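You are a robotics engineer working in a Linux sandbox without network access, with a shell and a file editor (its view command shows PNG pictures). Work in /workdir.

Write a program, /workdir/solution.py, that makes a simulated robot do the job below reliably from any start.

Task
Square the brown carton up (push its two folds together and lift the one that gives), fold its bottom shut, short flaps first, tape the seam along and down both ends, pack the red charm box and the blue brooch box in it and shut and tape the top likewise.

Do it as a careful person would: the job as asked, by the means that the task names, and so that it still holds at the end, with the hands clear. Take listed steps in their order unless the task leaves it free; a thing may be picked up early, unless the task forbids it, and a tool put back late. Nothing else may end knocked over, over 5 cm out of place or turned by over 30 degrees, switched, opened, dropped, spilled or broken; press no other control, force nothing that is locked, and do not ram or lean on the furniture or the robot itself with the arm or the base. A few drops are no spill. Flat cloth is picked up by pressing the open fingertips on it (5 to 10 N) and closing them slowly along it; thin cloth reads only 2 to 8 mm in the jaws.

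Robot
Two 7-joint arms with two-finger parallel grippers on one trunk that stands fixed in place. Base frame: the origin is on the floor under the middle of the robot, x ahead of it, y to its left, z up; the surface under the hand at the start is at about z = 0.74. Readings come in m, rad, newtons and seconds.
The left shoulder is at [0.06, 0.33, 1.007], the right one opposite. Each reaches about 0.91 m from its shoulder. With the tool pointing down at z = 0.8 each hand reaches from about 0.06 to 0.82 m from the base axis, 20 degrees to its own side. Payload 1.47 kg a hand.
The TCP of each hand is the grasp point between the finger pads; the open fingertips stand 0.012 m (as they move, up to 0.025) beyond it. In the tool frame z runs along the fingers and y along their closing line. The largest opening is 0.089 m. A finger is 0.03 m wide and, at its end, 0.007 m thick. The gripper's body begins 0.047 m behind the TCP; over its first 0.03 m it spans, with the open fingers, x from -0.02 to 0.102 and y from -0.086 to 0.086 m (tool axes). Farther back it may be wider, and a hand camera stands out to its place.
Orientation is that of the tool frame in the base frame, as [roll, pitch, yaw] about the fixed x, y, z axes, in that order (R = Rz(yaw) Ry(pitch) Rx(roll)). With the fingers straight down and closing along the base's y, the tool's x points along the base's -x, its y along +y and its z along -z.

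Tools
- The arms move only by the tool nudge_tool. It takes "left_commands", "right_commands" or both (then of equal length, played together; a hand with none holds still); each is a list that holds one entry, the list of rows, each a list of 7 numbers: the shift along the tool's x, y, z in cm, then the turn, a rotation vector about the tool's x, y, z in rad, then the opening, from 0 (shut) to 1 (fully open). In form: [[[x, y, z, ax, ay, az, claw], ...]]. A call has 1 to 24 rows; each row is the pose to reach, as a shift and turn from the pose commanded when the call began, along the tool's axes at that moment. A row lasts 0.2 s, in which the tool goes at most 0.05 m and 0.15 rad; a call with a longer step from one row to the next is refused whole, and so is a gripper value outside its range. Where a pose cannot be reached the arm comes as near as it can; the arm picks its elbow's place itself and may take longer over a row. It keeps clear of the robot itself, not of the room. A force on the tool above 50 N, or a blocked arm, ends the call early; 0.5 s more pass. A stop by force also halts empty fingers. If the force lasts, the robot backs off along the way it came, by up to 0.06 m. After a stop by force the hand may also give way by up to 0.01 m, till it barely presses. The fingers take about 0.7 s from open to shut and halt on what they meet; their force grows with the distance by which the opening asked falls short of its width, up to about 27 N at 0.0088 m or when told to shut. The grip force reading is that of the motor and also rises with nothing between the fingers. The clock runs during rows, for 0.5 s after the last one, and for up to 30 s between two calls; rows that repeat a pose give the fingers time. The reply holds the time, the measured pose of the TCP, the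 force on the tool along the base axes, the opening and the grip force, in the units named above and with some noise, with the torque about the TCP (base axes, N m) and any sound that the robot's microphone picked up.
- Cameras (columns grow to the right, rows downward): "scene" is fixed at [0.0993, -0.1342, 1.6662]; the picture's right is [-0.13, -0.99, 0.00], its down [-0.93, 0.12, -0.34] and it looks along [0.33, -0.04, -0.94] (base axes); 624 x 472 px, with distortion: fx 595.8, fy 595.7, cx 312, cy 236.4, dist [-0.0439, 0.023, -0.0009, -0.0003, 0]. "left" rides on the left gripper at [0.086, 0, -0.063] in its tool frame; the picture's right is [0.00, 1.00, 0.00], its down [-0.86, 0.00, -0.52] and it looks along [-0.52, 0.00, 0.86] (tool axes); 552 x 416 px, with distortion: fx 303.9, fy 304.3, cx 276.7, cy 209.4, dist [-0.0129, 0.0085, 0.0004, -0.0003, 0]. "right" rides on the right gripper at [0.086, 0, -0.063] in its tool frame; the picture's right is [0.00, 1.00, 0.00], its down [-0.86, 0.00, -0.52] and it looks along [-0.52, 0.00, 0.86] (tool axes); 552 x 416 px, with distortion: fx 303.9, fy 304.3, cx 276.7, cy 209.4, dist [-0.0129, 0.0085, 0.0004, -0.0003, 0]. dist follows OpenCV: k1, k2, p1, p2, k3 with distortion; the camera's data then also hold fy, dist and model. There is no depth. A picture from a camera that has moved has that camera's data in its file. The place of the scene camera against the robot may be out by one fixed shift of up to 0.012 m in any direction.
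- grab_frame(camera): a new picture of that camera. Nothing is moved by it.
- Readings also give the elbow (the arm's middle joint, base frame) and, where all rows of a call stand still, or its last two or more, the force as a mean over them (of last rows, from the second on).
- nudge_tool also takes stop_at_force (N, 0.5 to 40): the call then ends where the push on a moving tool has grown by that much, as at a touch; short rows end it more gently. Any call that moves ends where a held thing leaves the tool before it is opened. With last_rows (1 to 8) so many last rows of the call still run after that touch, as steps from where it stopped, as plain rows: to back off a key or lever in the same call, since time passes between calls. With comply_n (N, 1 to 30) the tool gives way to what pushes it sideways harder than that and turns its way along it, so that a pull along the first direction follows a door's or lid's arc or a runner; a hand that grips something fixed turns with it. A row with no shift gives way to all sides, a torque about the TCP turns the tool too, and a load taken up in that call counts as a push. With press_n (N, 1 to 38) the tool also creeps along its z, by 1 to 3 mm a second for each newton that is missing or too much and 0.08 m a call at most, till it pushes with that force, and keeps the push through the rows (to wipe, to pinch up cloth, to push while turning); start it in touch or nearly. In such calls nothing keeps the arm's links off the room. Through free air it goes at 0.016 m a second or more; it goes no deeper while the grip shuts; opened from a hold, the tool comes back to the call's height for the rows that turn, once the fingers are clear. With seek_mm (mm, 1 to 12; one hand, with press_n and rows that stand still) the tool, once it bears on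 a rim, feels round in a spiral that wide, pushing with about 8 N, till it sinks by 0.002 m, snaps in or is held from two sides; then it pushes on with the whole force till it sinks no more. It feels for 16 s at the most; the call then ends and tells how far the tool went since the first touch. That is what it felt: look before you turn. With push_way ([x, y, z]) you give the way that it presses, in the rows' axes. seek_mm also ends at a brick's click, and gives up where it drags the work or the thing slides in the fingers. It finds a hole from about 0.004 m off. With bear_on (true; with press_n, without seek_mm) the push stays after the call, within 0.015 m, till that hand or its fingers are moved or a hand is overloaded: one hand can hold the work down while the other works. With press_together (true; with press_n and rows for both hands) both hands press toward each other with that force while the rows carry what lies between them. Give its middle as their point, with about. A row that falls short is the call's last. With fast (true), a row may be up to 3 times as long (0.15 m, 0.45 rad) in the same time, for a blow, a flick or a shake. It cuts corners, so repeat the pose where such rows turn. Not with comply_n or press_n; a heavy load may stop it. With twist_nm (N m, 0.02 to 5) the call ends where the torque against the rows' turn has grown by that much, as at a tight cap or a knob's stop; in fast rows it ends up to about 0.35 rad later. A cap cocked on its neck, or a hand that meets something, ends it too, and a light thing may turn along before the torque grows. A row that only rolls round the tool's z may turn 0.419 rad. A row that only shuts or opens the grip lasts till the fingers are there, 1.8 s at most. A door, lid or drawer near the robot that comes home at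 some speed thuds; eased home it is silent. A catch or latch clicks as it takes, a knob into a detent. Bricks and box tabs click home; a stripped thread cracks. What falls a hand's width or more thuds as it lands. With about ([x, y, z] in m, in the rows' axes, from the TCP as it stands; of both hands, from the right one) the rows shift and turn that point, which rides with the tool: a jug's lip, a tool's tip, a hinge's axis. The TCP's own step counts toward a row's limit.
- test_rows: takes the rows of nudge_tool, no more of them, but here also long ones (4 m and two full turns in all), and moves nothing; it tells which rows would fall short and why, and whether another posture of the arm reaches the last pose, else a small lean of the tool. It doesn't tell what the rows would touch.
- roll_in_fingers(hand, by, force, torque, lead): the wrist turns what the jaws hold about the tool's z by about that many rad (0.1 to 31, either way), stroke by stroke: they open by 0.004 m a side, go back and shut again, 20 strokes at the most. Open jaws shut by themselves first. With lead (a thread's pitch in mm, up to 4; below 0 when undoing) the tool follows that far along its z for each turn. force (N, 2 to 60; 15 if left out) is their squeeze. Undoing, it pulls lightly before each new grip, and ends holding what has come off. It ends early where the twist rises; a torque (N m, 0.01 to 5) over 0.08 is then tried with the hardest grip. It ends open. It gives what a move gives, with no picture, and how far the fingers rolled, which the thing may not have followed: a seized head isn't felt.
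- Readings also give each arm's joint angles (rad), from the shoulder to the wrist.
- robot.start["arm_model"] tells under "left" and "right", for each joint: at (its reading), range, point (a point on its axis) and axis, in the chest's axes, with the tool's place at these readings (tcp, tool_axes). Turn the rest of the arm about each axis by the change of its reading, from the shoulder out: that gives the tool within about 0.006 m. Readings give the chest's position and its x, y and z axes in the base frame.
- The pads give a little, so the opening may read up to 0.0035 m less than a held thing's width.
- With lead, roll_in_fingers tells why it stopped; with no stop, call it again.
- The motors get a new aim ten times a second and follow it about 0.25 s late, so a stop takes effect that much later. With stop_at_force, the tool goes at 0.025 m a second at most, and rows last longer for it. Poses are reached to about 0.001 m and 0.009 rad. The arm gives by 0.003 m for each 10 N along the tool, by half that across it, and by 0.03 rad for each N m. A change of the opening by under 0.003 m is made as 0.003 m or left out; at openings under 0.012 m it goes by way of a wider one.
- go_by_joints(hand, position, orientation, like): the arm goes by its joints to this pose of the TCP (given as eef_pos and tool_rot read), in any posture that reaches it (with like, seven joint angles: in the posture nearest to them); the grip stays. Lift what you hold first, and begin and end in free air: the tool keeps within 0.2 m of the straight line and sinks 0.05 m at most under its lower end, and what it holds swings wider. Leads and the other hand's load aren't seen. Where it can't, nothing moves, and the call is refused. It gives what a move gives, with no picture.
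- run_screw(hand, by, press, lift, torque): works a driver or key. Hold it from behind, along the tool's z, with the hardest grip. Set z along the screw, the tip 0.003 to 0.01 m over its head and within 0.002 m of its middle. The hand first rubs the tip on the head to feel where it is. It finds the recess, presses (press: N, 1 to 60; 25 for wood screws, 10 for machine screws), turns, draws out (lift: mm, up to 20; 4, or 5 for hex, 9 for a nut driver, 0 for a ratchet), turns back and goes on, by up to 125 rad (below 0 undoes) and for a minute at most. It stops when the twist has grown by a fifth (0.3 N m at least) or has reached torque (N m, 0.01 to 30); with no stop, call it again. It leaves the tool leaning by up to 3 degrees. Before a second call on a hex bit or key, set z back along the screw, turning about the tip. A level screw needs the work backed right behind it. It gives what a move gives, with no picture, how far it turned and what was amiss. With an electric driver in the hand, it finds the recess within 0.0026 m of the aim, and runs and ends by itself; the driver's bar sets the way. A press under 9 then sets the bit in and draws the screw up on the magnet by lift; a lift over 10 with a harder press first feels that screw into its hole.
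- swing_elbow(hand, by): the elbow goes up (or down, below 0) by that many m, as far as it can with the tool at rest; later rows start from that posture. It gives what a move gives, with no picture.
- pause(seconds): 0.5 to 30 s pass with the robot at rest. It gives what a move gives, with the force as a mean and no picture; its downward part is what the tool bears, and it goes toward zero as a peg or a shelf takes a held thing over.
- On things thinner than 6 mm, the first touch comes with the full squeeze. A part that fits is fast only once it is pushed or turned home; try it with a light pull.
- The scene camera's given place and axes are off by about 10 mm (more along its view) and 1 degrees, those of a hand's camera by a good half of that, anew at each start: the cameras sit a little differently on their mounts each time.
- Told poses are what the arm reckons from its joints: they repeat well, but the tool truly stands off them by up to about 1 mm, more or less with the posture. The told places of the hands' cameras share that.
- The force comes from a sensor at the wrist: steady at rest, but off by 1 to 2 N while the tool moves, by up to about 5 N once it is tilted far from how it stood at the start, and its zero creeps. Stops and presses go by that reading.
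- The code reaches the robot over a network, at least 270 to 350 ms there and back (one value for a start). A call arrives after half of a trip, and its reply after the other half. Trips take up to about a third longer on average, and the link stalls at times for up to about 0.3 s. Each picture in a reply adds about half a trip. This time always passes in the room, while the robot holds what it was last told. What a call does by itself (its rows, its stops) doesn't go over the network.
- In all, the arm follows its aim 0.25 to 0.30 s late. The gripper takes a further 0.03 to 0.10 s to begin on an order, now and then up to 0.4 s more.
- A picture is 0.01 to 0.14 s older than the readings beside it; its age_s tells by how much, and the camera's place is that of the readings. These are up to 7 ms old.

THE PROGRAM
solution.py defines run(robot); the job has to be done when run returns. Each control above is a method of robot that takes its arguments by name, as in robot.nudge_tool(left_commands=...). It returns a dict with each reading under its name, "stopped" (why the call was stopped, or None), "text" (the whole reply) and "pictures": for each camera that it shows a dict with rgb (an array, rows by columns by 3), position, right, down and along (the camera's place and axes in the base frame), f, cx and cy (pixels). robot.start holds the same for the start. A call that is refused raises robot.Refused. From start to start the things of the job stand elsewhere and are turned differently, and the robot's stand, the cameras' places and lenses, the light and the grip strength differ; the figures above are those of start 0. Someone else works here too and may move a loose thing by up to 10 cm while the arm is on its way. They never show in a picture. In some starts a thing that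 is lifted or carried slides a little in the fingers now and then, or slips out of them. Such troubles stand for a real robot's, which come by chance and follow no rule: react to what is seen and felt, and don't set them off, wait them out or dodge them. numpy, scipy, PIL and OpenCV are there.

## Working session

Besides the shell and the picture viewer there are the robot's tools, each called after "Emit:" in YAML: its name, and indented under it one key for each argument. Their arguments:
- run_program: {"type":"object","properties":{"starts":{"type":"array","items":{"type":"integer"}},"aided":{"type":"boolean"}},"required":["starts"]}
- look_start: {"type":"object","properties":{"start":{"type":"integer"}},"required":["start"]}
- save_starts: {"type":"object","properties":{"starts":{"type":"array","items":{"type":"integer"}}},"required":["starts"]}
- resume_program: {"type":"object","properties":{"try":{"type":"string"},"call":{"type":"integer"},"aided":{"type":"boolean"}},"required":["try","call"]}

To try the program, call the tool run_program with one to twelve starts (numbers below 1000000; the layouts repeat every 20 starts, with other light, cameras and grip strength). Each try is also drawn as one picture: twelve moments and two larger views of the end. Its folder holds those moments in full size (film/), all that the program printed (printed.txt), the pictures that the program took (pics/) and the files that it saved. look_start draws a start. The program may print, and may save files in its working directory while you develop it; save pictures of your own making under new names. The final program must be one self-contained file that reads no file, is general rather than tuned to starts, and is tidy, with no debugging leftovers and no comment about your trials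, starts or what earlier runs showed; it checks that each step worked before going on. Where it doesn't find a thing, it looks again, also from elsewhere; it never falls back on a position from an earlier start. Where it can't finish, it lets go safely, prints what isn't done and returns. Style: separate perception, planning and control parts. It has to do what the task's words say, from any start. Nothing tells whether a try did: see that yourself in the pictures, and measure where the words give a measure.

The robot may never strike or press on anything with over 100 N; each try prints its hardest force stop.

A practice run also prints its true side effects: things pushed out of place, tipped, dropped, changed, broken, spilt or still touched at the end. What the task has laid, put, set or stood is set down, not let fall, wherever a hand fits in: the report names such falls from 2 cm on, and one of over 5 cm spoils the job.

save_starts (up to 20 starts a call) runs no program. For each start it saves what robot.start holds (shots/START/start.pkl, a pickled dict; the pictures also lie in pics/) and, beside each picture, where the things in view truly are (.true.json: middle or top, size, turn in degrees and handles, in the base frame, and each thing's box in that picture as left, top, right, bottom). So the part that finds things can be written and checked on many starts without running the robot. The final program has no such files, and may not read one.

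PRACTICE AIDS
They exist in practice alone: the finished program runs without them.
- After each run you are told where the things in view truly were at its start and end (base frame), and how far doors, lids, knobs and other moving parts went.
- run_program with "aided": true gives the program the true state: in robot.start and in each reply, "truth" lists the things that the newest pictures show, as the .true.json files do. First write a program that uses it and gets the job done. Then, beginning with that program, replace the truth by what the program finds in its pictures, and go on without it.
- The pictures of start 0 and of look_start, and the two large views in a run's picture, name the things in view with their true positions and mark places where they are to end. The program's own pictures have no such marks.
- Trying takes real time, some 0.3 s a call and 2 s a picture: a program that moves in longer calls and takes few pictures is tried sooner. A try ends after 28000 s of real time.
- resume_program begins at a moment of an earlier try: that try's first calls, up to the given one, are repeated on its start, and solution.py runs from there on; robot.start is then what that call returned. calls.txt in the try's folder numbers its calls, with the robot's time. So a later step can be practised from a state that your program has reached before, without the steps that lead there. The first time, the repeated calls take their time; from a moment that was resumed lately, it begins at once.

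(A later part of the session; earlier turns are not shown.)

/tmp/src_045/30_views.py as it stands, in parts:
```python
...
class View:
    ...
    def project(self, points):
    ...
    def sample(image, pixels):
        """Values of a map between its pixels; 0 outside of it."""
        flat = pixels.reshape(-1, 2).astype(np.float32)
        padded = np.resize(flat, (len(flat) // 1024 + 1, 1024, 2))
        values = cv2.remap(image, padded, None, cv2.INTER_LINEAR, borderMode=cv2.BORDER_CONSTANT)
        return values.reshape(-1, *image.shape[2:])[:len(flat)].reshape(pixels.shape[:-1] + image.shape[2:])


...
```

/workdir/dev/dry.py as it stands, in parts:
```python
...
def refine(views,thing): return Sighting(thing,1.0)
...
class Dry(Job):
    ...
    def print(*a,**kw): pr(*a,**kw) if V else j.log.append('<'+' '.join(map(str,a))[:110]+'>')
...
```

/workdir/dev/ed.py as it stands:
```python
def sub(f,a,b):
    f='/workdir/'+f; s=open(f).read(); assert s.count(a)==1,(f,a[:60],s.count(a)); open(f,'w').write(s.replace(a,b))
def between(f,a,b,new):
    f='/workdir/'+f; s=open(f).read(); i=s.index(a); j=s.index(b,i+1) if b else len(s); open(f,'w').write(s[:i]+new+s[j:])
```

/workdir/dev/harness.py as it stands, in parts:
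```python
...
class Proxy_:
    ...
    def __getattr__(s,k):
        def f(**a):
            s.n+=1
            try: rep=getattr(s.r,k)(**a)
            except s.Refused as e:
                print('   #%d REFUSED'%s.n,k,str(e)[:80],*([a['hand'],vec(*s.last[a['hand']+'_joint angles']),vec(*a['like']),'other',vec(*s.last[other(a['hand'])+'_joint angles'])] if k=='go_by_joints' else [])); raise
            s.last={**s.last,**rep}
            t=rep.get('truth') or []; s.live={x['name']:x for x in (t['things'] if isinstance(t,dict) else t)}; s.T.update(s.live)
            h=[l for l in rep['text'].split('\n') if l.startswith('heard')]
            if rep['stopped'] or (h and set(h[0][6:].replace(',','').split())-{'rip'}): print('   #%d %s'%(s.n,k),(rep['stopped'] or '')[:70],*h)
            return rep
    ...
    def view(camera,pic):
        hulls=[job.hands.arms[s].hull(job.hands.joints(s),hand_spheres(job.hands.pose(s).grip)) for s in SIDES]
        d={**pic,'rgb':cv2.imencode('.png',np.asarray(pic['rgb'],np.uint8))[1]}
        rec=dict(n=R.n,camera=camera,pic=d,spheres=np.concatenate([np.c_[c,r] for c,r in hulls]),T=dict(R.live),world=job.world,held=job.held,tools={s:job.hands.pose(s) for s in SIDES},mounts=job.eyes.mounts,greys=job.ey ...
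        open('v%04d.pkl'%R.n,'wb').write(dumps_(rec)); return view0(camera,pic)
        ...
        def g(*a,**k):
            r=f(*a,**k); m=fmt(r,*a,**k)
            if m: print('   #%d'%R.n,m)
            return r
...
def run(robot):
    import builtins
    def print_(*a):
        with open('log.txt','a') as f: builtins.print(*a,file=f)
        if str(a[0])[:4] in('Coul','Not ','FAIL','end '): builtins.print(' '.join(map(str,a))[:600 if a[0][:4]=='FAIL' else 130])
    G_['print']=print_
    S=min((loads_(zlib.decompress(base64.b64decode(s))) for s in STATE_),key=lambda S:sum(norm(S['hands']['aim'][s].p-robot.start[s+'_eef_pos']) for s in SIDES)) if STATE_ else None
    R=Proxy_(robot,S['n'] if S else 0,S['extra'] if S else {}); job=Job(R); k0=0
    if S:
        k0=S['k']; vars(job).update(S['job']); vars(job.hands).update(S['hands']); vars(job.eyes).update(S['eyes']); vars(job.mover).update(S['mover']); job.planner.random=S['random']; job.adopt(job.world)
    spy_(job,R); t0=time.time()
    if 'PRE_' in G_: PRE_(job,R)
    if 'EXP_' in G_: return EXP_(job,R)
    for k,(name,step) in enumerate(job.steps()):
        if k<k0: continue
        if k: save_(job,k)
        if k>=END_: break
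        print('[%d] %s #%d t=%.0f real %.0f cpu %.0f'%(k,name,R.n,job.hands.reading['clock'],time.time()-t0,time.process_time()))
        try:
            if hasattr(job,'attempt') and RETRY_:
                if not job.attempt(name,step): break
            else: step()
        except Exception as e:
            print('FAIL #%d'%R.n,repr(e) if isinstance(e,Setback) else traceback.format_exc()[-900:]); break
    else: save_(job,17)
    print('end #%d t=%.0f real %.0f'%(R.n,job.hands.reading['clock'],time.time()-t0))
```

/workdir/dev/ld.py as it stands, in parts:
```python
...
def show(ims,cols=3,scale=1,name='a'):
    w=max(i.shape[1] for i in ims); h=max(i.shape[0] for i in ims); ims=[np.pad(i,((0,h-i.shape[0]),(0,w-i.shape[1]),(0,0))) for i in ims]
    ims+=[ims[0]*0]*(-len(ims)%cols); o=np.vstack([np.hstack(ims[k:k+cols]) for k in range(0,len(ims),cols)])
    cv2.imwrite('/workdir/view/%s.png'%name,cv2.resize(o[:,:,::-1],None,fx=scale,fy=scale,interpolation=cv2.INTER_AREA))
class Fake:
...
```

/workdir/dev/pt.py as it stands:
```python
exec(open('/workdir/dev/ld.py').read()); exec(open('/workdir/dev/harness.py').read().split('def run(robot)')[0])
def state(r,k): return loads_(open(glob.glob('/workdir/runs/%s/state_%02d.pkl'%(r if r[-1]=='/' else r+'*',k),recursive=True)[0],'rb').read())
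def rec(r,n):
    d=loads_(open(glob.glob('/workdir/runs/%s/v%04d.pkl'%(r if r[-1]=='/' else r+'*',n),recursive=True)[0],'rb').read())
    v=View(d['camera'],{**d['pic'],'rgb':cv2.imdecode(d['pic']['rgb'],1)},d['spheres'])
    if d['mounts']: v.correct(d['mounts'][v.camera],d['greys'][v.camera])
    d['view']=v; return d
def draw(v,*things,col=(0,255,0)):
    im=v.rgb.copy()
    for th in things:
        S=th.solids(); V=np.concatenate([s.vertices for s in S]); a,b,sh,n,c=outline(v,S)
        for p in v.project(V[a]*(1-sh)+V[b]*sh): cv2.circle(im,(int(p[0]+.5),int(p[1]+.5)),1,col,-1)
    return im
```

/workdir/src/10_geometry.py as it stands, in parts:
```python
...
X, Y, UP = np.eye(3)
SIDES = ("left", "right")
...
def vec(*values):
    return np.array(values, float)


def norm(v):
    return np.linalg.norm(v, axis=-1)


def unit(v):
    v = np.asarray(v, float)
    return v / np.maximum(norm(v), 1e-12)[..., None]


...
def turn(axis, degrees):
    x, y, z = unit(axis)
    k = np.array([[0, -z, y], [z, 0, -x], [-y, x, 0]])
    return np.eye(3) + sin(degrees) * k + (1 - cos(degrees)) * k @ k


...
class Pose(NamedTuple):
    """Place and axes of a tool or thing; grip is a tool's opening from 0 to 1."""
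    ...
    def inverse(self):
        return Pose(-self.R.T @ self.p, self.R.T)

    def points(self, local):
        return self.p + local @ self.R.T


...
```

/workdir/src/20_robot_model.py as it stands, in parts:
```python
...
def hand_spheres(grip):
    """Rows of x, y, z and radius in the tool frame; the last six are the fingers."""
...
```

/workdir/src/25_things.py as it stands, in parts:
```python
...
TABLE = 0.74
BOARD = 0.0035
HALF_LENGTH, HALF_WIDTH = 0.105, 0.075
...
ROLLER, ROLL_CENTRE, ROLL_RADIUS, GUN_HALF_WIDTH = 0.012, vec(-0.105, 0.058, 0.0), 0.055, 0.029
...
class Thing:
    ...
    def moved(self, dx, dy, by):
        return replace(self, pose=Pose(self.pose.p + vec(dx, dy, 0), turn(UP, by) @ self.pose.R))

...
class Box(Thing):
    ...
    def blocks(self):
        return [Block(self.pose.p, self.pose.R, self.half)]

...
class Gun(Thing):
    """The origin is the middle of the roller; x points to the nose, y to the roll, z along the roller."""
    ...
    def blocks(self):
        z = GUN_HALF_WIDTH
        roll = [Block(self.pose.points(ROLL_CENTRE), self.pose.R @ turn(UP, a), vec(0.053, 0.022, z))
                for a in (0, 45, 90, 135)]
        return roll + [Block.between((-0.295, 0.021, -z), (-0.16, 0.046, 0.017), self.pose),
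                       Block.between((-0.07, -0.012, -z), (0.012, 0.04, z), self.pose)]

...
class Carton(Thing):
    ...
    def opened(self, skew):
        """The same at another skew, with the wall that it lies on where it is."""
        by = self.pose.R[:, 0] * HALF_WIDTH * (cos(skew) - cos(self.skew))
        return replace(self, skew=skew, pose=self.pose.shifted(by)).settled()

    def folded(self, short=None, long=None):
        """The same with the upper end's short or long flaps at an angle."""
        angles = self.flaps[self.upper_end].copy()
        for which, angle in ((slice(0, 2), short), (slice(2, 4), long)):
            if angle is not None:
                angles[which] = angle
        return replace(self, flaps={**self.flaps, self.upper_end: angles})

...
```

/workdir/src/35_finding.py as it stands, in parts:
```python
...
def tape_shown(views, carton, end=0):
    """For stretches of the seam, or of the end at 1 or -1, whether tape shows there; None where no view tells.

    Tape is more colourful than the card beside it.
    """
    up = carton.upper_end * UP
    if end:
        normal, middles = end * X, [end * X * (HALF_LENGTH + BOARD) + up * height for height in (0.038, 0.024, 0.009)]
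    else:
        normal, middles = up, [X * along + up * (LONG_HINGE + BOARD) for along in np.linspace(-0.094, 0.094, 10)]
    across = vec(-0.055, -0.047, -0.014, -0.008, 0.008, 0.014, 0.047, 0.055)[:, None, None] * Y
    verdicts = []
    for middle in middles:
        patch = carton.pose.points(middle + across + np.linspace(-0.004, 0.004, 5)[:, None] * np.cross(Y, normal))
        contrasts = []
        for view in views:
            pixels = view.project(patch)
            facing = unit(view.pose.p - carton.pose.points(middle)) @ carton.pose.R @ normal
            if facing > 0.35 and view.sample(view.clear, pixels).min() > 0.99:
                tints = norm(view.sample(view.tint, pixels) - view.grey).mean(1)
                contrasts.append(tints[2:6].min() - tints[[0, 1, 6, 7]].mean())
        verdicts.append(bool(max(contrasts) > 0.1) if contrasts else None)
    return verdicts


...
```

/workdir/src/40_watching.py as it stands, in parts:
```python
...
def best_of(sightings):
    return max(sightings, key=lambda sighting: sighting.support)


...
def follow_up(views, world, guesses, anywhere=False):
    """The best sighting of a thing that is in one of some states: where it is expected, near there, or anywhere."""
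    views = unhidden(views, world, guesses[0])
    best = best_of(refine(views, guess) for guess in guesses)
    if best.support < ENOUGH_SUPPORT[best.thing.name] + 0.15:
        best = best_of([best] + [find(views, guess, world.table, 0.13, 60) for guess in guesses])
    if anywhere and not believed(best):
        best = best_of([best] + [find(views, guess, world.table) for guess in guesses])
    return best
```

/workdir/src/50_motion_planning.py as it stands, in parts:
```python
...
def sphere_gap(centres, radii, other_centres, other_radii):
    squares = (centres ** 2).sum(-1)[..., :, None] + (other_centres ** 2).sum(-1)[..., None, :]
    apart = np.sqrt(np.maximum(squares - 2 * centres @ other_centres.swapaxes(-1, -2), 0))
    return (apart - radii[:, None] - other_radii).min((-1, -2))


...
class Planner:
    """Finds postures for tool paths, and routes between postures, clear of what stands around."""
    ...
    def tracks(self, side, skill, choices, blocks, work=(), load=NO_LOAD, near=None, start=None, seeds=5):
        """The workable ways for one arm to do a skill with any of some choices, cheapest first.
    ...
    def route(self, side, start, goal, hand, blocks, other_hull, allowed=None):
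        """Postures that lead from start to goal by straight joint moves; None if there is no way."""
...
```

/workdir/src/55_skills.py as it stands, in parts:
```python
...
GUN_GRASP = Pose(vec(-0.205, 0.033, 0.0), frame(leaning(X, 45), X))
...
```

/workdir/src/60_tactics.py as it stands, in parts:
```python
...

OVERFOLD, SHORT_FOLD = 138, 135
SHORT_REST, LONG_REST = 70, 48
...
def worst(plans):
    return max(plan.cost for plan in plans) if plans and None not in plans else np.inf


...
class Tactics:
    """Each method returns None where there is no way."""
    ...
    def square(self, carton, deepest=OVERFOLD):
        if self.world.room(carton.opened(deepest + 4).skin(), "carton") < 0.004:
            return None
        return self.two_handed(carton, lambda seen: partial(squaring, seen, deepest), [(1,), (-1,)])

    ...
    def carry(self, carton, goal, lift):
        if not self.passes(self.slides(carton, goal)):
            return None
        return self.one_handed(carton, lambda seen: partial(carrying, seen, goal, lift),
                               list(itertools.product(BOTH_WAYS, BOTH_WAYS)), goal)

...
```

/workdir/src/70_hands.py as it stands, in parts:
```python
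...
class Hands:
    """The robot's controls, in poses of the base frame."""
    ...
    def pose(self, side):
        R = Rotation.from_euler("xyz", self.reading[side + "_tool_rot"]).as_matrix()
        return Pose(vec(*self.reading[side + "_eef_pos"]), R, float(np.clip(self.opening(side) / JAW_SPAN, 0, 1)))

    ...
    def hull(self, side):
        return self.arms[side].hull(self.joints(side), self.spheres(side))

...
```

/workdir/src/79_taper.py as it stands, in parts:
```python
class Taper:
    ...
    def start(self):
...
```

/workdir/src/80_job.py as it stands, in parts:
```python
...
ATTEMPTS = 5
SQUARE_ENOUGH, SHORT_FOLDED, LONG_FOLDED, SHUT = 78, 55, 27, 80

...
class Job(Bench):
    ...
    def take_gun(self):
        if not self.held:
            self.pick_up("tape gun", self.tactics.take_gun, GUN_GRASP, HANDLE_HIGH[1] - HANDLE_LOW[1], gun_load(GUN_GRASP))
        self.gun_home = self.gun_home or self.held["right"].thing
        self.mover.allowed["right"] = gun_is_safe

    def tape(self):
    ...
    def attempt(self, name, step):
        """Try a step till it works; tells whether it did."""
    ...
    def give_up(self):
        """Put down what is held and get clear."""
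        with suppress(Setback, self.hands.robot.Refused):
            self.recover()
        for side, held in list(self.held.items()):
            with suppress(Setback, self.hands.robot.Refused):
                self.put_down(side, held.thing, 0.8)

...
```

View /workdir/view/a.png

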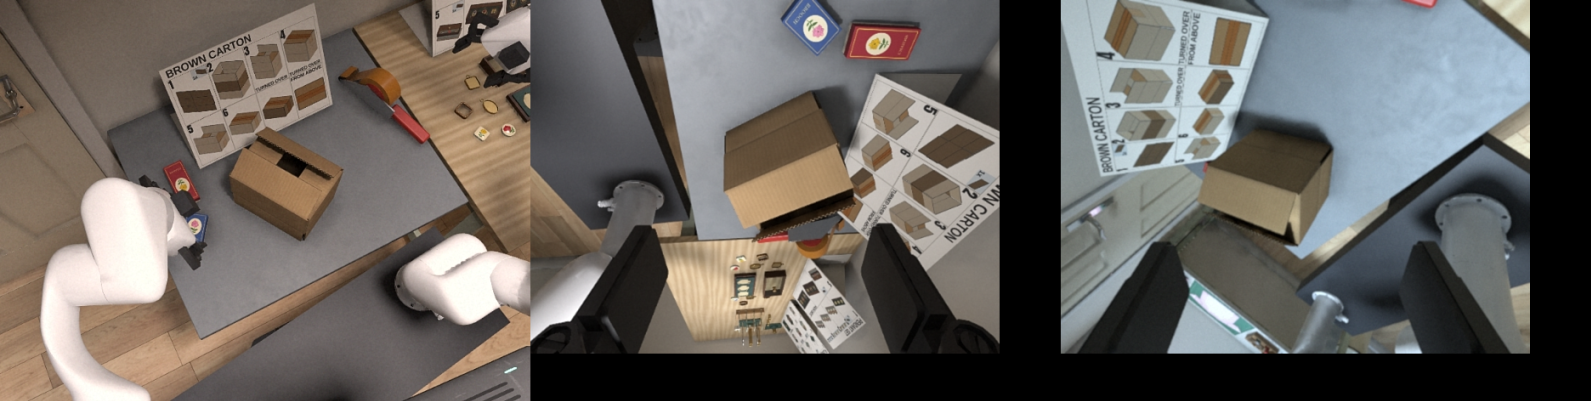

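```bash
cd /workdir && export OMP_NUM_THREADS=1 OPENBLAS_NUM_THREADS=1; sed -n 230,237p runs/051_start2/calls.txt | cut -c1-100; cat > /tmp/a.py <<'E'
exec(open('/workdir/dev/pt.py').read())
d=rec('051_start2/',241); print(d['T']['red tape gun']); S=state('051_start2/',6); print(S['hands']['aim']['right'].p, S['job']['world'].table)
E
python3 /tmp/a.py; echo; sed -n '/^\[1\]/,/^\[2\]/p;/^\[5\]/,$p' runs/051_start7/log.txt | grep -v "REFUSED" | cut -c1-130 | head -75
```

```text
230 465.7 s nudge_tool
231 470.1 s nudge_tool
232 471.6 s nudge_tool
233 474.5 s nudge_tool
234 476.4 s go_by_joints
235 478.1 s nudge_tool
236 479.8 s nudge_tool
237 481.8 s go_by_joints
{'name': 'red tape gun', 'centre': [0.514, -0.567, 0.786], 'size': [0.307, 0.125, 0.058], 'yaw': 12.0, 'tilt': 90, 'foot_top_z': [0.706, 0.865], 'handles': [[0.425, -0.586, 0.758]]}
[ 0.364 -0.519  0.859] Table(pose=Pose(p=array([ 0.165, -0.585,  0.   ]), R=array([[ 0.995,  0.105,  0.   ],
       [-0.105,  0.995,  0.   ],
       [ 0.   ,  0.   ,  1.   ]]), grip=0.0), width=np.float64(0.7850000000000007))

[1] square the carton up #54 t=87 real 93 cpu 5
   #64 at carton cost 0.36 {'l': (-1, (0.15, 0.0), 20, -90), 'r': (1, (0.15, 0.0), 0, 90)} err 0,-0,-0/-0.3 -> 449,-191,-100 sk2 
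     #71 bear l 6.1/7.0 in 4 by 7 o0.0 
     #74 bear r 6.9/7.0 in 1 by 1 o0.0 
   #85 see 459,-190,-98 sk2  s0.95 err 1,-1,-0/-0.1 | sk2  @469,-115
   #95 at carton cost 0.62 {'l': (-1, 1), 'r': (1, 1)} err 1,-1,-0/-0.2 
   #101 nudge_tool stopped in row 1 (right hand): the held thing left the tool; the comma
   #102 nudge_tool stopped in row 1 (right hand): the held thing left the tool; the comma
   #103 nudge_tool stopped in row 1 (right hand): the held thing left the tool; the comma
   #104 nudge_tool stopped in row 1 (right hand): the held thing left the tool; the comma
     #106 bear r 14.2/15.0 in 6 by 3 o46.5 
   #107 nudge_tool stopped in row 5 (right hand): the held thing left the tool; the comma
   #120 see 467,-140,-98 sk74  s0.96 err -0,-1,-0/0.1 | sk73  @470,-119
Could not square the carton up yet: the hands have no room at the carton
   #123 see 467,-141,-98 sk74  s0.96 err -0,-1,-0/0.1 | sk73  @470,-119
   #129 at blue box cost 0.47 {'r': (-1,)} err 1,1,0/0.3 
   #135 held blue box s1.00 d [-0.  0. -1.] [ 0.  -1.3  0. ] err -1,-1,-1/0.4
   #138 nudge_tool stopped in row 13 (right hand): the force on the tool changed by as mu
   #148 see 467,-140,-98 sk74  s0.95 err -0,-1,-0/0.0 | sk73  @470,-119
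   #159 at carton cost 0.43 {'l': (-1, 1), 'r': (1, 1)} err -0,-1,-0/0.1 
     #165 bear r 15.1/15.0 in 1 by 4 o46.7 
   #178 see 468,-138,-98 sk78  s0.96 err 0,-2,-0/0.1 | sk78  @470,-122
[2] turn its bottom up #178 t=318 real 383 cpu 16
[5] take the tape gun #261 t=489 real 591 cpu 32
   #268 at tape gun cost 0.64 {} err 1,1,0/1.4 
[6] tape the bottom #271 t=508 real 608 cpu 32
   #287 held tape gun s0.54 d [1. 0. 4.] [-0.  -1.6 -0. ] err -0,-0,-3/-22.6
     #293 bear l 11.3/12.0 in 3 by 5 o46.0 
     #298 bear r 5.9/5.8 in 1 by 2 o22.0 rip1
     #299 bear r 5.8/5.8 in 0 by 0 o22.0 rip2
     #300 bear r 5.9/5.8 in 0 by 0 o22.5 rip3
     #303 bear r 7.0/8.0 in 1 by 3 o22.0 rip1
     #304 bear r 7.7/8.0 in 0 by 0 o22.0 rip3
     #312 bear r 6.9/8.0 in 0 by 0 o22.0 rip2
     #313 bear r 7.4/8.0 in 0 by 0 o22.0 rip5
     #314 bear r 7.3/8.0 in 0 by 0 o22.0 rip8
     #325 bear l 10.9/12.0 in 3 by 8 o0.0 
     #329 bear r 5.8/5.8 in 1 by 1 o22.0 rip1
     #330 bear r 5.1/5.8 in 0 by 0 o22.0 rip2
     #332 bear r 5.2/5.8 in 1 by 1 o22.0 rip3
   #333 nudge_tool  heard: snap
   #345 see 504,-84,158 sk87 90,90,90,90 s0.92 err 1,-1,1/0.5 | sk87 B90,90,90,90 @535,-13
   #345 tape 1 ???
   #352 tape -1 ???
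   #359 tape 0 yyyyyyyyyy
   #359 tape 1 yyy
   #359 tape -1 NNN
Could not tape the bottom yet: the tape does not cover the seam and both ends
   #362 see 504,-85,158 sk87 90,90,91,89 s0.92 err 1,-2,1/0.4 | sk87 B90,90,90,90 @535,-13
   #372 held tape gun s0.54 d [1. 0. 4.] [-0.  -1.6  0. ] err -0,-0,-3/-25.8
     #377 bear l 11.7/12.0 in 2 by 4 o46.7 
     #382 bear r 5.2/5.8 in 1 by 2 o22.0 rip1
     #383 bear r 5.5/5.8 in 0 by 0 o22.0 rip2
     #384 bear r 5.6/5.8 in 0 by 0 o22.0 rip3
     #387 bear r 7.0/8.0 in 1 by 4 o22.0 rip1
     #388 bear r 7.3/8.0 in 0 by 0 o22.0 rip3
     #396 bear r 8.4/8.0 in 0 by 0 o22.0 rip2
     #397 bear r 6.9/8.0 in 0 by 0 o22.0 rip5
     #398 bear r 7.4/8.0 in 0 by 0 o22.0 rip7
     #409 bear l 11.4/12.0 in 3 by 8 o0.0 
     #413 bear r 5.4/5.8 in 1 by 1 o22.0 rip1
     #414 bear r 6.3/5.8 in 0 by 0 o22.0 rip2
     #416 bear r 6.2/5.8 in 1 by 2 o22.5 rip3
   #417 nudge_tool  heard: snap
   #429 see 504,-86,160 sk87 90,90,90,90 s0.92 err 0,-1,1/0.7 | sk87 B90,90,90,90 @534,-14
   #429 tape 1 ???
   #436 tape -1 ???
   #443 tape 0 yyyyyyyyyy
   #443 tape 1 yyy
   #443 tape -1 NNN
Could not tape the bottom yet: the tape does not cover the seam and both ends
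   #446 see 505,-86,160 sk87 90,90,91,89 s0.92 err 0,-1,1/0.7 | sk87 B90,90,90,90 @534,-14
   #456 held tape gun s0.54 d [ 2. -0.  3.] [-0.  -1.6 -0. ] err 1,-1,-3/-30.8
     #461 bear l 10.3/12.0 in 2 by 4 o46.7 
     #466 bear r 5.3/5.8 in 1 by 2 o22.0 rip1
```

```bash
cd /workdir && export OMP_NUM_THREADS=1 OPENBLAS_NUM_THREADS=1; cat > /tmp/a.py <<'E'
exec(open('/workdir/dev/pt.py').read())
def ns(r): return [int(x[-8:-4]) for x in sorted(glob.glob('/workdir/runs/%s/v0*.pkl'%r))]
r='051_start7/'; g=[k for k in ns(r) if 345<k<=359]; print(g)
ims=[draw(d['view'],d['world'].things['carton']) for d in [rec(r,k) for k in g]]
r='051_start13/'; L=open('/workdir/runs/'+r+'log.txt').read().split('[12]')[1].split('\n'); n=[int(l.split('#')[1].split()[0]) for l in L if ' see ' in l][0]
ds=[rec(r,k) for k in (n-2,n-1,n)]; c=rec(r,[k for k in ns(r) if k>n][0])['world'].things['carton']
ims+=[draw(d['view'],c)[60:380,100:460] for d in ds]
show([cv2.resize(i,None,fx=320/i.shape[0],fy=320/i.shape[0],interpolation=cv2.INTER_AREA) for i in ims],5,0.8)
E
python3 /tmp/a.py; grep -B4 "fell short" runs/051_start7/log.txt | cut -c1-200; sed -n '/^\[12\]/,$p' runs/051_start13/log.txt | grep -v "REFUSED" | cut -c1-130 | head -9; sed -n '/^\[1\]/,/^\[2\]/p' runs/051_start13/log.txt runs/051_start16/log.txt | grep "see\|Could\|at " | cut -c1-130
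```

```text
[352, 356]
     #566 bear r 7.5/8.0 in 0 by 0 o22.0 rip8
     #577 bear l 11.4/12.0 in 3 by 8 o0.0 
     #581 bear r 5.6/5.8 in 1 by 1 o22.0 rip1
     #582 bear r 5.9/5.8 in 0 by 0 o22.0 rip2
Could not tape the bottom yet: an arm fell short of its aim
--
     #649 bear r 5.7/5.8 in 0 by 0 o22.5 rip2
     #651 bear r 5.8/5.8 in 1 by 1 o22.5 rip2
     #652 bear r 8.0/7.5 in 1 by 2 o22.5 rip2
   #653 nudge_tool  heard: snap
Could not tape the bottom yet: an arm fell short of its aim
[12] fold the top's short flaps #500 t=924 real 1171 cpu 54
   #513 at carton cost 0.50 {'l': (-1,), 'r': (1,)} err -2,1,2/0.4 
   #529 see 457,-80,-17 sk87 35,37,3,2 s0.91 err -2,2,2/0.1 | sk88 B90,90,90,90 T67,67,0,0 @477,-7
   #542 at carton cost 0.51 {'l': (-1,), 'r': (1,)} err -2,2,2/0.5 
   #558 see 457,-80,-17 sk87 35,37,3,2 s0.91 err -2,2,2/0.1 | sk88 B90,90,90,90 T74,74,0,0 @477,-7
Could not fold the top's short flaps yet: the short flaps did not stay down
   #561 see 457,-79,-17 sk87 35,37,3,2 s0.90 err -2,2,2/0.0 | sk88 B90,90,90,90 T74,74,0,0 @477,-7
   #574 at carton cost 0.50 {'l': (-1,), 'r': (1,)} err -2,2,2/0.4 
   #590 see 457,-79,-17 sk87 35,38,3,2 s0.91 err -2,2,2/0.0 | sk88 B90,90,90,90 T74,74,0,0 @477,-7
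   #64 at carton cost 0.38 {'l': (-1, (0.15, 0.0), 0, -90), 'r': (1, (0.15, 0.0), 0, 90)} err -0,-0,-0/0.1 -> 422,-184,-100 sk2 
   #84 see 429,-186,-98 sk2  s0.98 err 0,-1,-0/0.1 | sk2  @439,-111
   #94 at carton cost 0.55 {'l': (-1, 1), 'r': (1, 1)} err 0,-1,-0/0.1 
   #124 see 437,-136,-98 sk73  s0.98 err 0,0,-0/0.1 | sk73  @440,-115
Could not square the carton up yet: the hands have no room at the carton
   #127 see 437,-136,-98 sk74  s0.97 err -0,-0,-0/0.1 | sk73  @440,-115
   #133 at blue box cost 0.39 {'r': (-1,)} err -1,-1,0/-0.1 
   #152 see 437,-136,-98 sk74  s0.97 err -0,-0,-0/0.1 | sk73  @440,-115
   #163 at carton cost 0.50 {'l': (-1, 1), 'r': (1, 1)} err -0,-0,-0/0.0 
   #182 see 438,-133,-98 sk78  s0.98 err -1,-1,-0/0.3 | sk78  @441,-117
   #64 at carton cost 0.38 {'l': (-1, (0.15, 0.0), 0, -90), 'r': (1, (0.15, 0.0), 0, 0)} err 1,-1,-0/0.4 -> 475,-180,-90 sk2 
   #83 see 480,-184,-89 sk2  s0.99 err 1,-1,-0/0.3 | sk2  @478,-108
   #93 at carton cost 1.03 {'l': (-1, 1), 'r': (1, 1)} err 0,-0,-0/0.5 
   #112 see 481,-129,-87 sk75  s0.99 err 0,-1,-0/-0.1 | sk75  @480,-109
   #112 see blue box s0.93 err 1,-2,0/0.1
Could not square the carton up yet: the hands have no room at the carton
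   #115 see 481,-129,-87 sk75  s0.99 err 0,-1,-0/-0.1 | sk75  @480,-109
   #122 at blue box cost 0.50 {'r': (-1,)} err 1,0,0/-0.2 
   #142 see 481,-130,-87 sk75  s0.99 err 0,-1,-0/-0.2 | sk75  @480,-109
   #153 at carton cost 0.56 {'l': (-1, 1), 'r': (1, 1)} err 0,-1,-0/-0.1 
   #172 see 482,-127,-87 sk78  s0.98 err 1,-1,-0/0.0 | sk79  @480,-111
```

View /workdir/view/a.png

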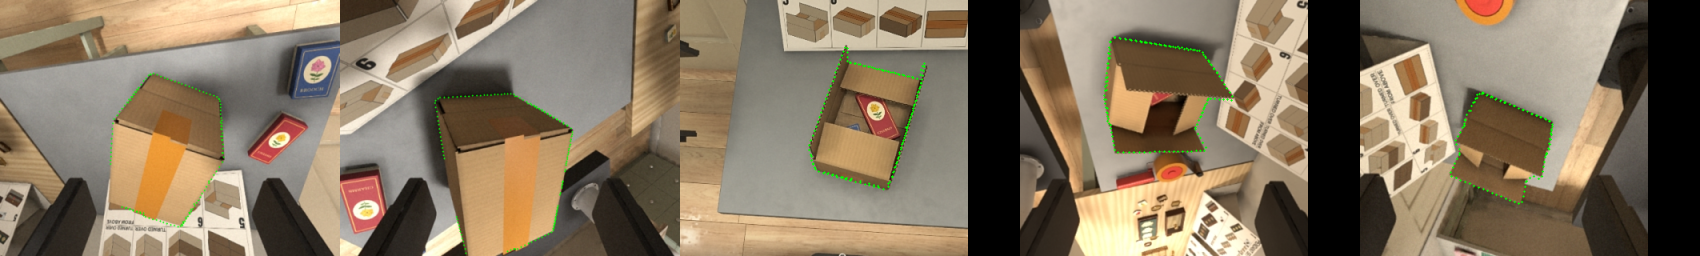

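```bash
cd /workdir && export OMP_NUM_THREADS=1 OPENBLAS_NUM_THREADS=1; cat >> dev/pt.py <<'E'
def ns(r): return [int(x[-8:-4]) for x in sorted(glob.glob('/workdir/runs/%s/v[0-9]*.pkl'%r))]
def lines(r,*keys): return [(int(l.split('#')[1].split()[0]),l.strip()) for l in open('/workdir/runs/'+r+'/log.txt') if '#' in l and all(k in l for k in keys)]
def runs(p): return [x.split('/')[-1]+'/' for x in sorted(glob.glob('/workdir/runs/%s*'%p))]
E
cat > /tmp/a.py <<'E'
exec(open('/workdir/dev/pt.py').read())
d=rec('051_start7/',356); v=d['view']; c=d['world'].things['carton']
show([np.clip(v.rgb[120:280,140:400]*1.6,0,255).astype(np.uint8)],1,2.5)
up=c.upper_end*UP
for r in runs('051'):
  for n in sorted({n for n,l in lines(r,' tape 0')})[:2]:
    o={1:[],-1:[]}; ds=[rec(r,k) for k in ns(r) if n-22<k<=n]; c=refine([d['view'] for d in ds],ds[-1]['world'].things['carton']).thing; up=c.upper_end*UP
    for d in ds:
      v=d['view']
      for end in (1,-1):
        m=end*X*(HALF_LENGTH+BOARD)+up*0.024; f=unit(v.pose.p-c.pose.points(m))@c.pose.R@(end*X)
        P=c.pose.points(m+vec(-0.055,-0.047,-0.014,-0.008,0.008,0.014,0.047,0.055)[:,None,None]*Y+np.linspace(-0.004,0.004,5)[:,None]*up); px=v.project(P)
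        if f>0.3 and v.sample(v.clear,px).min()>0.99:
            t=(v.sample(v.tint,px)-v.grey).mean(1); s=v.sample(v.shade,px).mean(1); a,b=t[2:6].mean(0),t[[0,1,6,7]].mean(0)
            o[end].append('f%.2f card %s d %s dS %.2f'%(f,b.round(2),(a-b).round(2),(s[2:6].mean()-s[[0,1,6,7]].mean())))
    print(r[9:],o[1][-1:],o[-1][-1:])
E
python3 /tmp/a.py
```

```text
10/ [] ['f0.37 card [0.25 0.34] d [0.17 0.28] dS -0.11']
10/ ['f0.60 card [0.24 0.34] d [0.2  0.39] dS -0.14'] ['f0.46 card [0.27 0.42] d [0.15 0.15] dS -0.04']
13/ ['f0.61 card [0.26 0.38] d [0.19 0.44] dS -0.13'] ['f0.61 card [0.27 0.43] d [0.11 0.07] dS 0.03']
16/ ['f0.37 card [0.23 0.33] d [0.17 0.24] dS -0.14'] []
16/ ['f0.61 card [0.26 0.39] d [0.16 0.17] dS -0.08'] ['f0.37 card [0.24 0.35] d [0.16 0.2 ] dS -0.07']
5/ ['f0.37 card [0.24 0.34] d [0.17 0.28] dS -0.16'] []
5/ ['f0.53 card [0.22 0.32] d [0.19 0.33] dS -0.20'] []
7/ ['f0.61 card [0.25 0.35] d [0.19 0.39] dS -0.16'] ['f0.44 card [0.27 0.42] d [0.11 0.01] dS 0.06']
7/ ['f0.60 card [0.26 0.36] d [0.2  0.42] dS -0.19'] ['f0.44 card [0.28 0.43] d [0.1  0.03] dS 0.06']
8/ ['f0.59 card [0.24 0.36] d [0.14 0.19] dS -0.21'] ['f0.47 card [0.28 0.44] d [0.12 0.09] dS 0.03']
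8/ ['f0.59 card [0.27 0.41] d [0.21 0.56] dS -0.30'] ['f0.60 card [0.23 0.39] d [0.17 0.23] dS -0.10']
9/ ['f0.60 card [0.24 0.34] d [0.2 0.4] dS -0.42'] ['f0.59 card [0.27 0.41] d [0.14 0.15] dS -0.04']
9/ ['f0.56 card [0.27 0.4 ] d [0.14 0.15] dS -0.08'] ['f0.59 card [0.24 0.34] d [0.2  0.45] dS -0.17']
```

View /workdir/view/a.png

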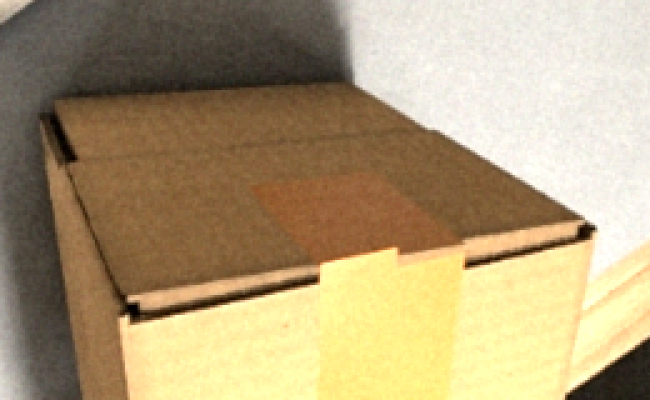

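```bash
cd /workdir && export OMP_NUM_THREADS=1 OPENBLAS_NUM_THREADS=1; python3 - <<'E'
exec(open('dev/ed.py').read())
sub('src/35_finding.py','''                tints = norm(view.sample(view.tint, pixels) - view.grey).mean(1)
                contrasts.append(tints[2:6].min() - tints[[0, 1, 6, 7]].mean())
        verdicts.append(bool(max(contrasts) > 0.1) if contrasts else None)''','''                tints = view.sample(view.tint, pixels).mean(1)
                contrasts.append(norm(tints[2:6] - tints[[0, 1, 6, 7]].mean(0)).min())
        verdicts.append(bool(max(contrasts) > 0.055) if contrasts else None)''')
sub('src/35_finding.py','Tape is more colourful than the card beside it.','Tape differs in tint from the card beside it.')
E
cat > /tmp/a.py <<'E'
exec(open('/workdir/dev/pt.py').read())
for r in ('047_start12/','047_start4/'):
    a=lines(r,'[7]')[0][0]; b=lines(r,'[10]')[0][0]; o=[]
    for n,l in lines(r,' see ',' sk'):
        if a<=n<=b:
            ds=[rec(r,k) for k in (n-2,n-1,n)]; vs=[d['view'] for d in ds]; c=refine(vs,ds[0]['world'].things['carton']).thing
            class C: pose=c.pose; upper_end=-1
            o.append([''.join({True:'y',False:'N',None:'?'}[x] for x in tape_shown(vs,C,e)) for e in (1,-1)])
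    print(r,o)
for r in runs('047')+runs('051'):
    o=[]
    for k in (4,13):
      for n,_ in lines(r,'[%d]'%k):
        ds=[rec(r,m) for m in (n-2,n-1,n)]; vs=[d['view'] for d in ds]; c=ds[0]['world'].things['carton']
        o.append([round(100*refine(vs,c.folded(a)).support) for a in (70,35,0)])
    a,b,e=lines(r,'[1]')[0][0],lines(r,'[2]')[0][0],lines(r,'[4]')[0][0]
    print(r[:-1],o,[l.split('|')[1].split('@')[0].strip()+('' if n<=b else '*') for n,l in lines(r,' see ',' sk') if n<=e and 'sk2 ' not in l])
E
python3 /tmp/a.py
```

```text
047_start12/ [['yyy', '???'], ['yyy', '???'], ['???', 'NNN'], ['???', '???'], ['???', '???']]
047_start4/ [['yyy', '???'], ['yyy', '???'], ['yyy', '???'], ['???', '???'], ['yyy', 'NNN']]
047_start1 [[92, 83, 74], [86, 83, 79]] ['sk77', 'sk82', 'sk90*', 'sk88 B71,63,0,0*']
047_start12 [[94, 83, 76], [91, 90, 77]] ['sk67', 'sk78', 'sk89*', 'sk87 B66,67,0,0*']
047_start3 [[78, 67, 62], [91, 90, 88]] ['sk77', 'sk82', 'sk89*', 'sk88 B66,67,0,0*']
047_start4 [[89, 82, 76], [87, 81, 77]] ['sk73', 'sk80', 'sk88*', 'sk87 B67,66,0,-1*']
051_start10 [[92, 81, 79], [94, 90, 89]] ['sk76', 'sk81', 'sk90*', 'sk88 B62,73,0,0*']
051_start13 [[92, 84, 74]] ['sk73', 'sk73', 'sk73', 'sk78', 'sk89*', 'sk87 B68,66,0,0*']
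051_start16 [[97, 86, 80], [94, 90, 90]] ['sk75', 'sk75', 'sk75', 'sk79', 'sk91*', 'sk87 B67,66,0,0*']
051_start2 [[91, 90, 82]] ['sk73', 'sk80', 'sk91*', 'sk87 B72,63,0,0*']
051_start5 [[95, 83, 77], [92, 86, 83]] ['sk75', 'sk82', 'sk90*', 'sk88 B67,66,0,0*']
051_start7 [[92, 82, 71]] ['sk73', 'sk73', 'sk73', 'sk78', 'sk91*', 'sk87 B70,64,0,0*']
051_start8 [[90, 84, 77], [88, 83, 82]] ['sk75', 'sk81', 'sk88*', 'sk87 B66,66,0,0*']
051_start9 [[96, 84, 78], [89, 87, 79]] ['sk79', 'sk88*', 'sk87 B70,64,0,-1*']
```

```bash
cd /workdir && export OMP_NUM_THREADS=1 OPENBLAS_NUM_THREADS=1; python3 - <<'E'
exec(open('dev/ed.py').read())
sub('src/60_tactics.py','OVERFOLD, SHORT_FOLD = 138, 135','OVERFOLD, SHORT_FOLD = 142, 135')
sub('src/60_tactics.py','carton.opened(deepest + 4)','carton.opened(deepest)')
sub('src/80_job.py','SHUT = 78, 55','SHUT = 72, 55')
sub('src/40_watching.py','''    best = best_of(refine(views, guess) for guess in guesses)
''','''    expected, *others = (refine(views, guess) for guess in guesses)
    best = best_of([expected] + [sighting for sighting in others if sighting.support > expected.support + 0.04])
''')
sub('dev/harness.py',"                if not job.attempt(name,step): break","                if not job.attempt(name,step): job.give_up(); break")
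sub('dev/harness.py',"            if rep['stopped'] or (h","            open('q.txt','a').write('%d %s %s\\n'%(s.n,k,' '.join(str(x) for d in SIDES for x in [*s.last[d+'_joint angles'],*s.last[d+'_wrist_force'],s.last[d+'_opening']])))\n            odd=[l for l in rep['text'].split('\\n') if l and not l.startswith(('left_','right_','clock','chest','heard','stopped','truth')) and k!='grab_frame']\n            if odd: open('odd.txt','a').write('%d %s\\n'%(s.n,' | '.join(odd)[:400]))\n            if rep['stopped'] or (h")
E
cat > /tmp/a.py <<'E'
exec(open('/workdir/dev/pt.py').read())
S=state('051_start2/',6); H=Hands(Fake(start(2))); P=Planner(H.arms); W=S['job']['world']; T=Tactics(P,W); gun=S['job']['held']['right'].thing
q0=T.take_gun(gun).tracks['right'].q[-1]; P.random=S['random']; pl=T.tape(W.things['carton']); A=H.arms['right']
hand=np.r_[hand_spheres(0.25),S['hands']['load']['right']]
r=P.route('right',q0,pl[0].tracks['right'].q[0],hand,W.blocks(),H.arms['left'].hull(S['mover']['standing_by']['left'],hand_spheres(1)),gun_is_safe)
print(q0,r)
for t in np.linspace(0,0.5,6):
    q=q0+(r[0]-q0)*t; g=A.pose(q).carry(GUN_GRASP.inverse()); c,ra=A.hull(q,hand)
    print(Gun(g).middle,g.R[:,0],g.R[:,2],'%.3f'%sphere_gap(c[-12:],ra[-12:],c[:13],ra[:13]))
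E
python3 /tmp/a.py; ls runs/051_start2/film
```

```text
[-0.686  0.069 -0.526  2.833 -1.464 -0.761  0.359] [array([-0.315, -0.279,  0.324,  2.105, -0.995, -0.94 ,  0.6  ]), array([ 0.331, -0.209,  0.404,  1.778,  0.014,  0.157,  0.977]), array([-0.046,  0.464,  0.223,  1.15 ,  0.675,  1.702,  1.268])]
[ 0.428 -0.501  0.859] [ 1.    -0.002 -0.   ] [ 0. -0.  1.] 0.187
[ 0.471 -0.495  0.901] [0.994 0.068 0.087] [-0.091  0.054  0.994] 0.187
[ 0.512 -0.477  0.949] [0.973 0.145 0.178] [-0.192  0.091  0.977] 0.187
[ 0.549 -0.449  1.002] [0.936 0.227 0.27 ] [-0.299  0.108  0.948] 0.187
[ 0.579 -0.409  1.06 ] [0.88  0.31  0.361] [-0.409  0.103  0.907] 0.187
[ 0.6  -0.36  1.12] [0.804 0.391 0.449] [-0.514  0.075  0.854] 0.186
00_0s.png
01_49s.png
02_109s.png
03_166s.png
04_241s.png
05_341s.png
06_454s.png
07_518s.png
08_562s.png
09_631s.png
10_693s.png
11_757s.png
```

```bash
cd /workdir && export OMP_NUM_THREADS=1 OPENBLAS_NUM_THREADS=1; cat > /tmp/a.py <<'E'
exec(open('/workdir/dev/pt.py').read())
M=Pose(GUN_GRASP.p,turn(X,180)@GUN_GRASP.R)
for r in runs('047')+runs('051'):
    o=[]
    for k in (6,15):
        try: S=state(r,k)
        except IndexError: continue
        H=Hands(Fake(start(int(r.split('start')[1][:-1])))); W=S['job']['world']; T=Tactics(Planner(H.arms),W); o.append('%.1f/%.1f'%(worst(T.tape(W.things['carton'])),worst(T.tape(W.things['carton'],M))))
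    print(r[9:-1],*o,end=' | ')
r='051_start2/'; ims=[]
g=Gun(Pose(vec(0,0,TABLE+ROLLER),turn(UP,12)@turn(Y,-6.6)@turn(X,90))); g=g.moved(*(vec(0.514,-0.567,0)-g.middle)[:2],0)
for n in [k for k in ns(r) if 246<k<=287]:
    v=rec(r,n)['view']; p=v.project(g.middle).astype(int)
    if 30<p[0]<v.rgb.shape[1]-30 and 30<p[1]<v.rgb.shape[0]-30: ims.append(np.pad(draw(v,g),((90,90),(90,90),(0,0)))[p[1]:p[1]+180,p[0]:p[0]+180])
d=rec('051_start7/',286); v=d['view']; ims.append(cv2.resize(v.rgb,(239,180)))
show(ims,8,1.2)
E
python3 /tmp/a.py
```

```text
1 1.3/inf 0.9/inf | 12 inf/inf inf/inf | 3 1.9/inf 1.1/inf | 4 1.4/inf 1.1/inf | 10 1.5/inf 1.6/inf | 13 1.5/inf | 16 1.2/inf 1.1/inf | 2 1.4/inf | 5 0.9/inf 1.0/inf | 7 1.6/inf | 8 1.8/inf 0.7/inf | 9 1.6/inf 1.1/inf | 
```

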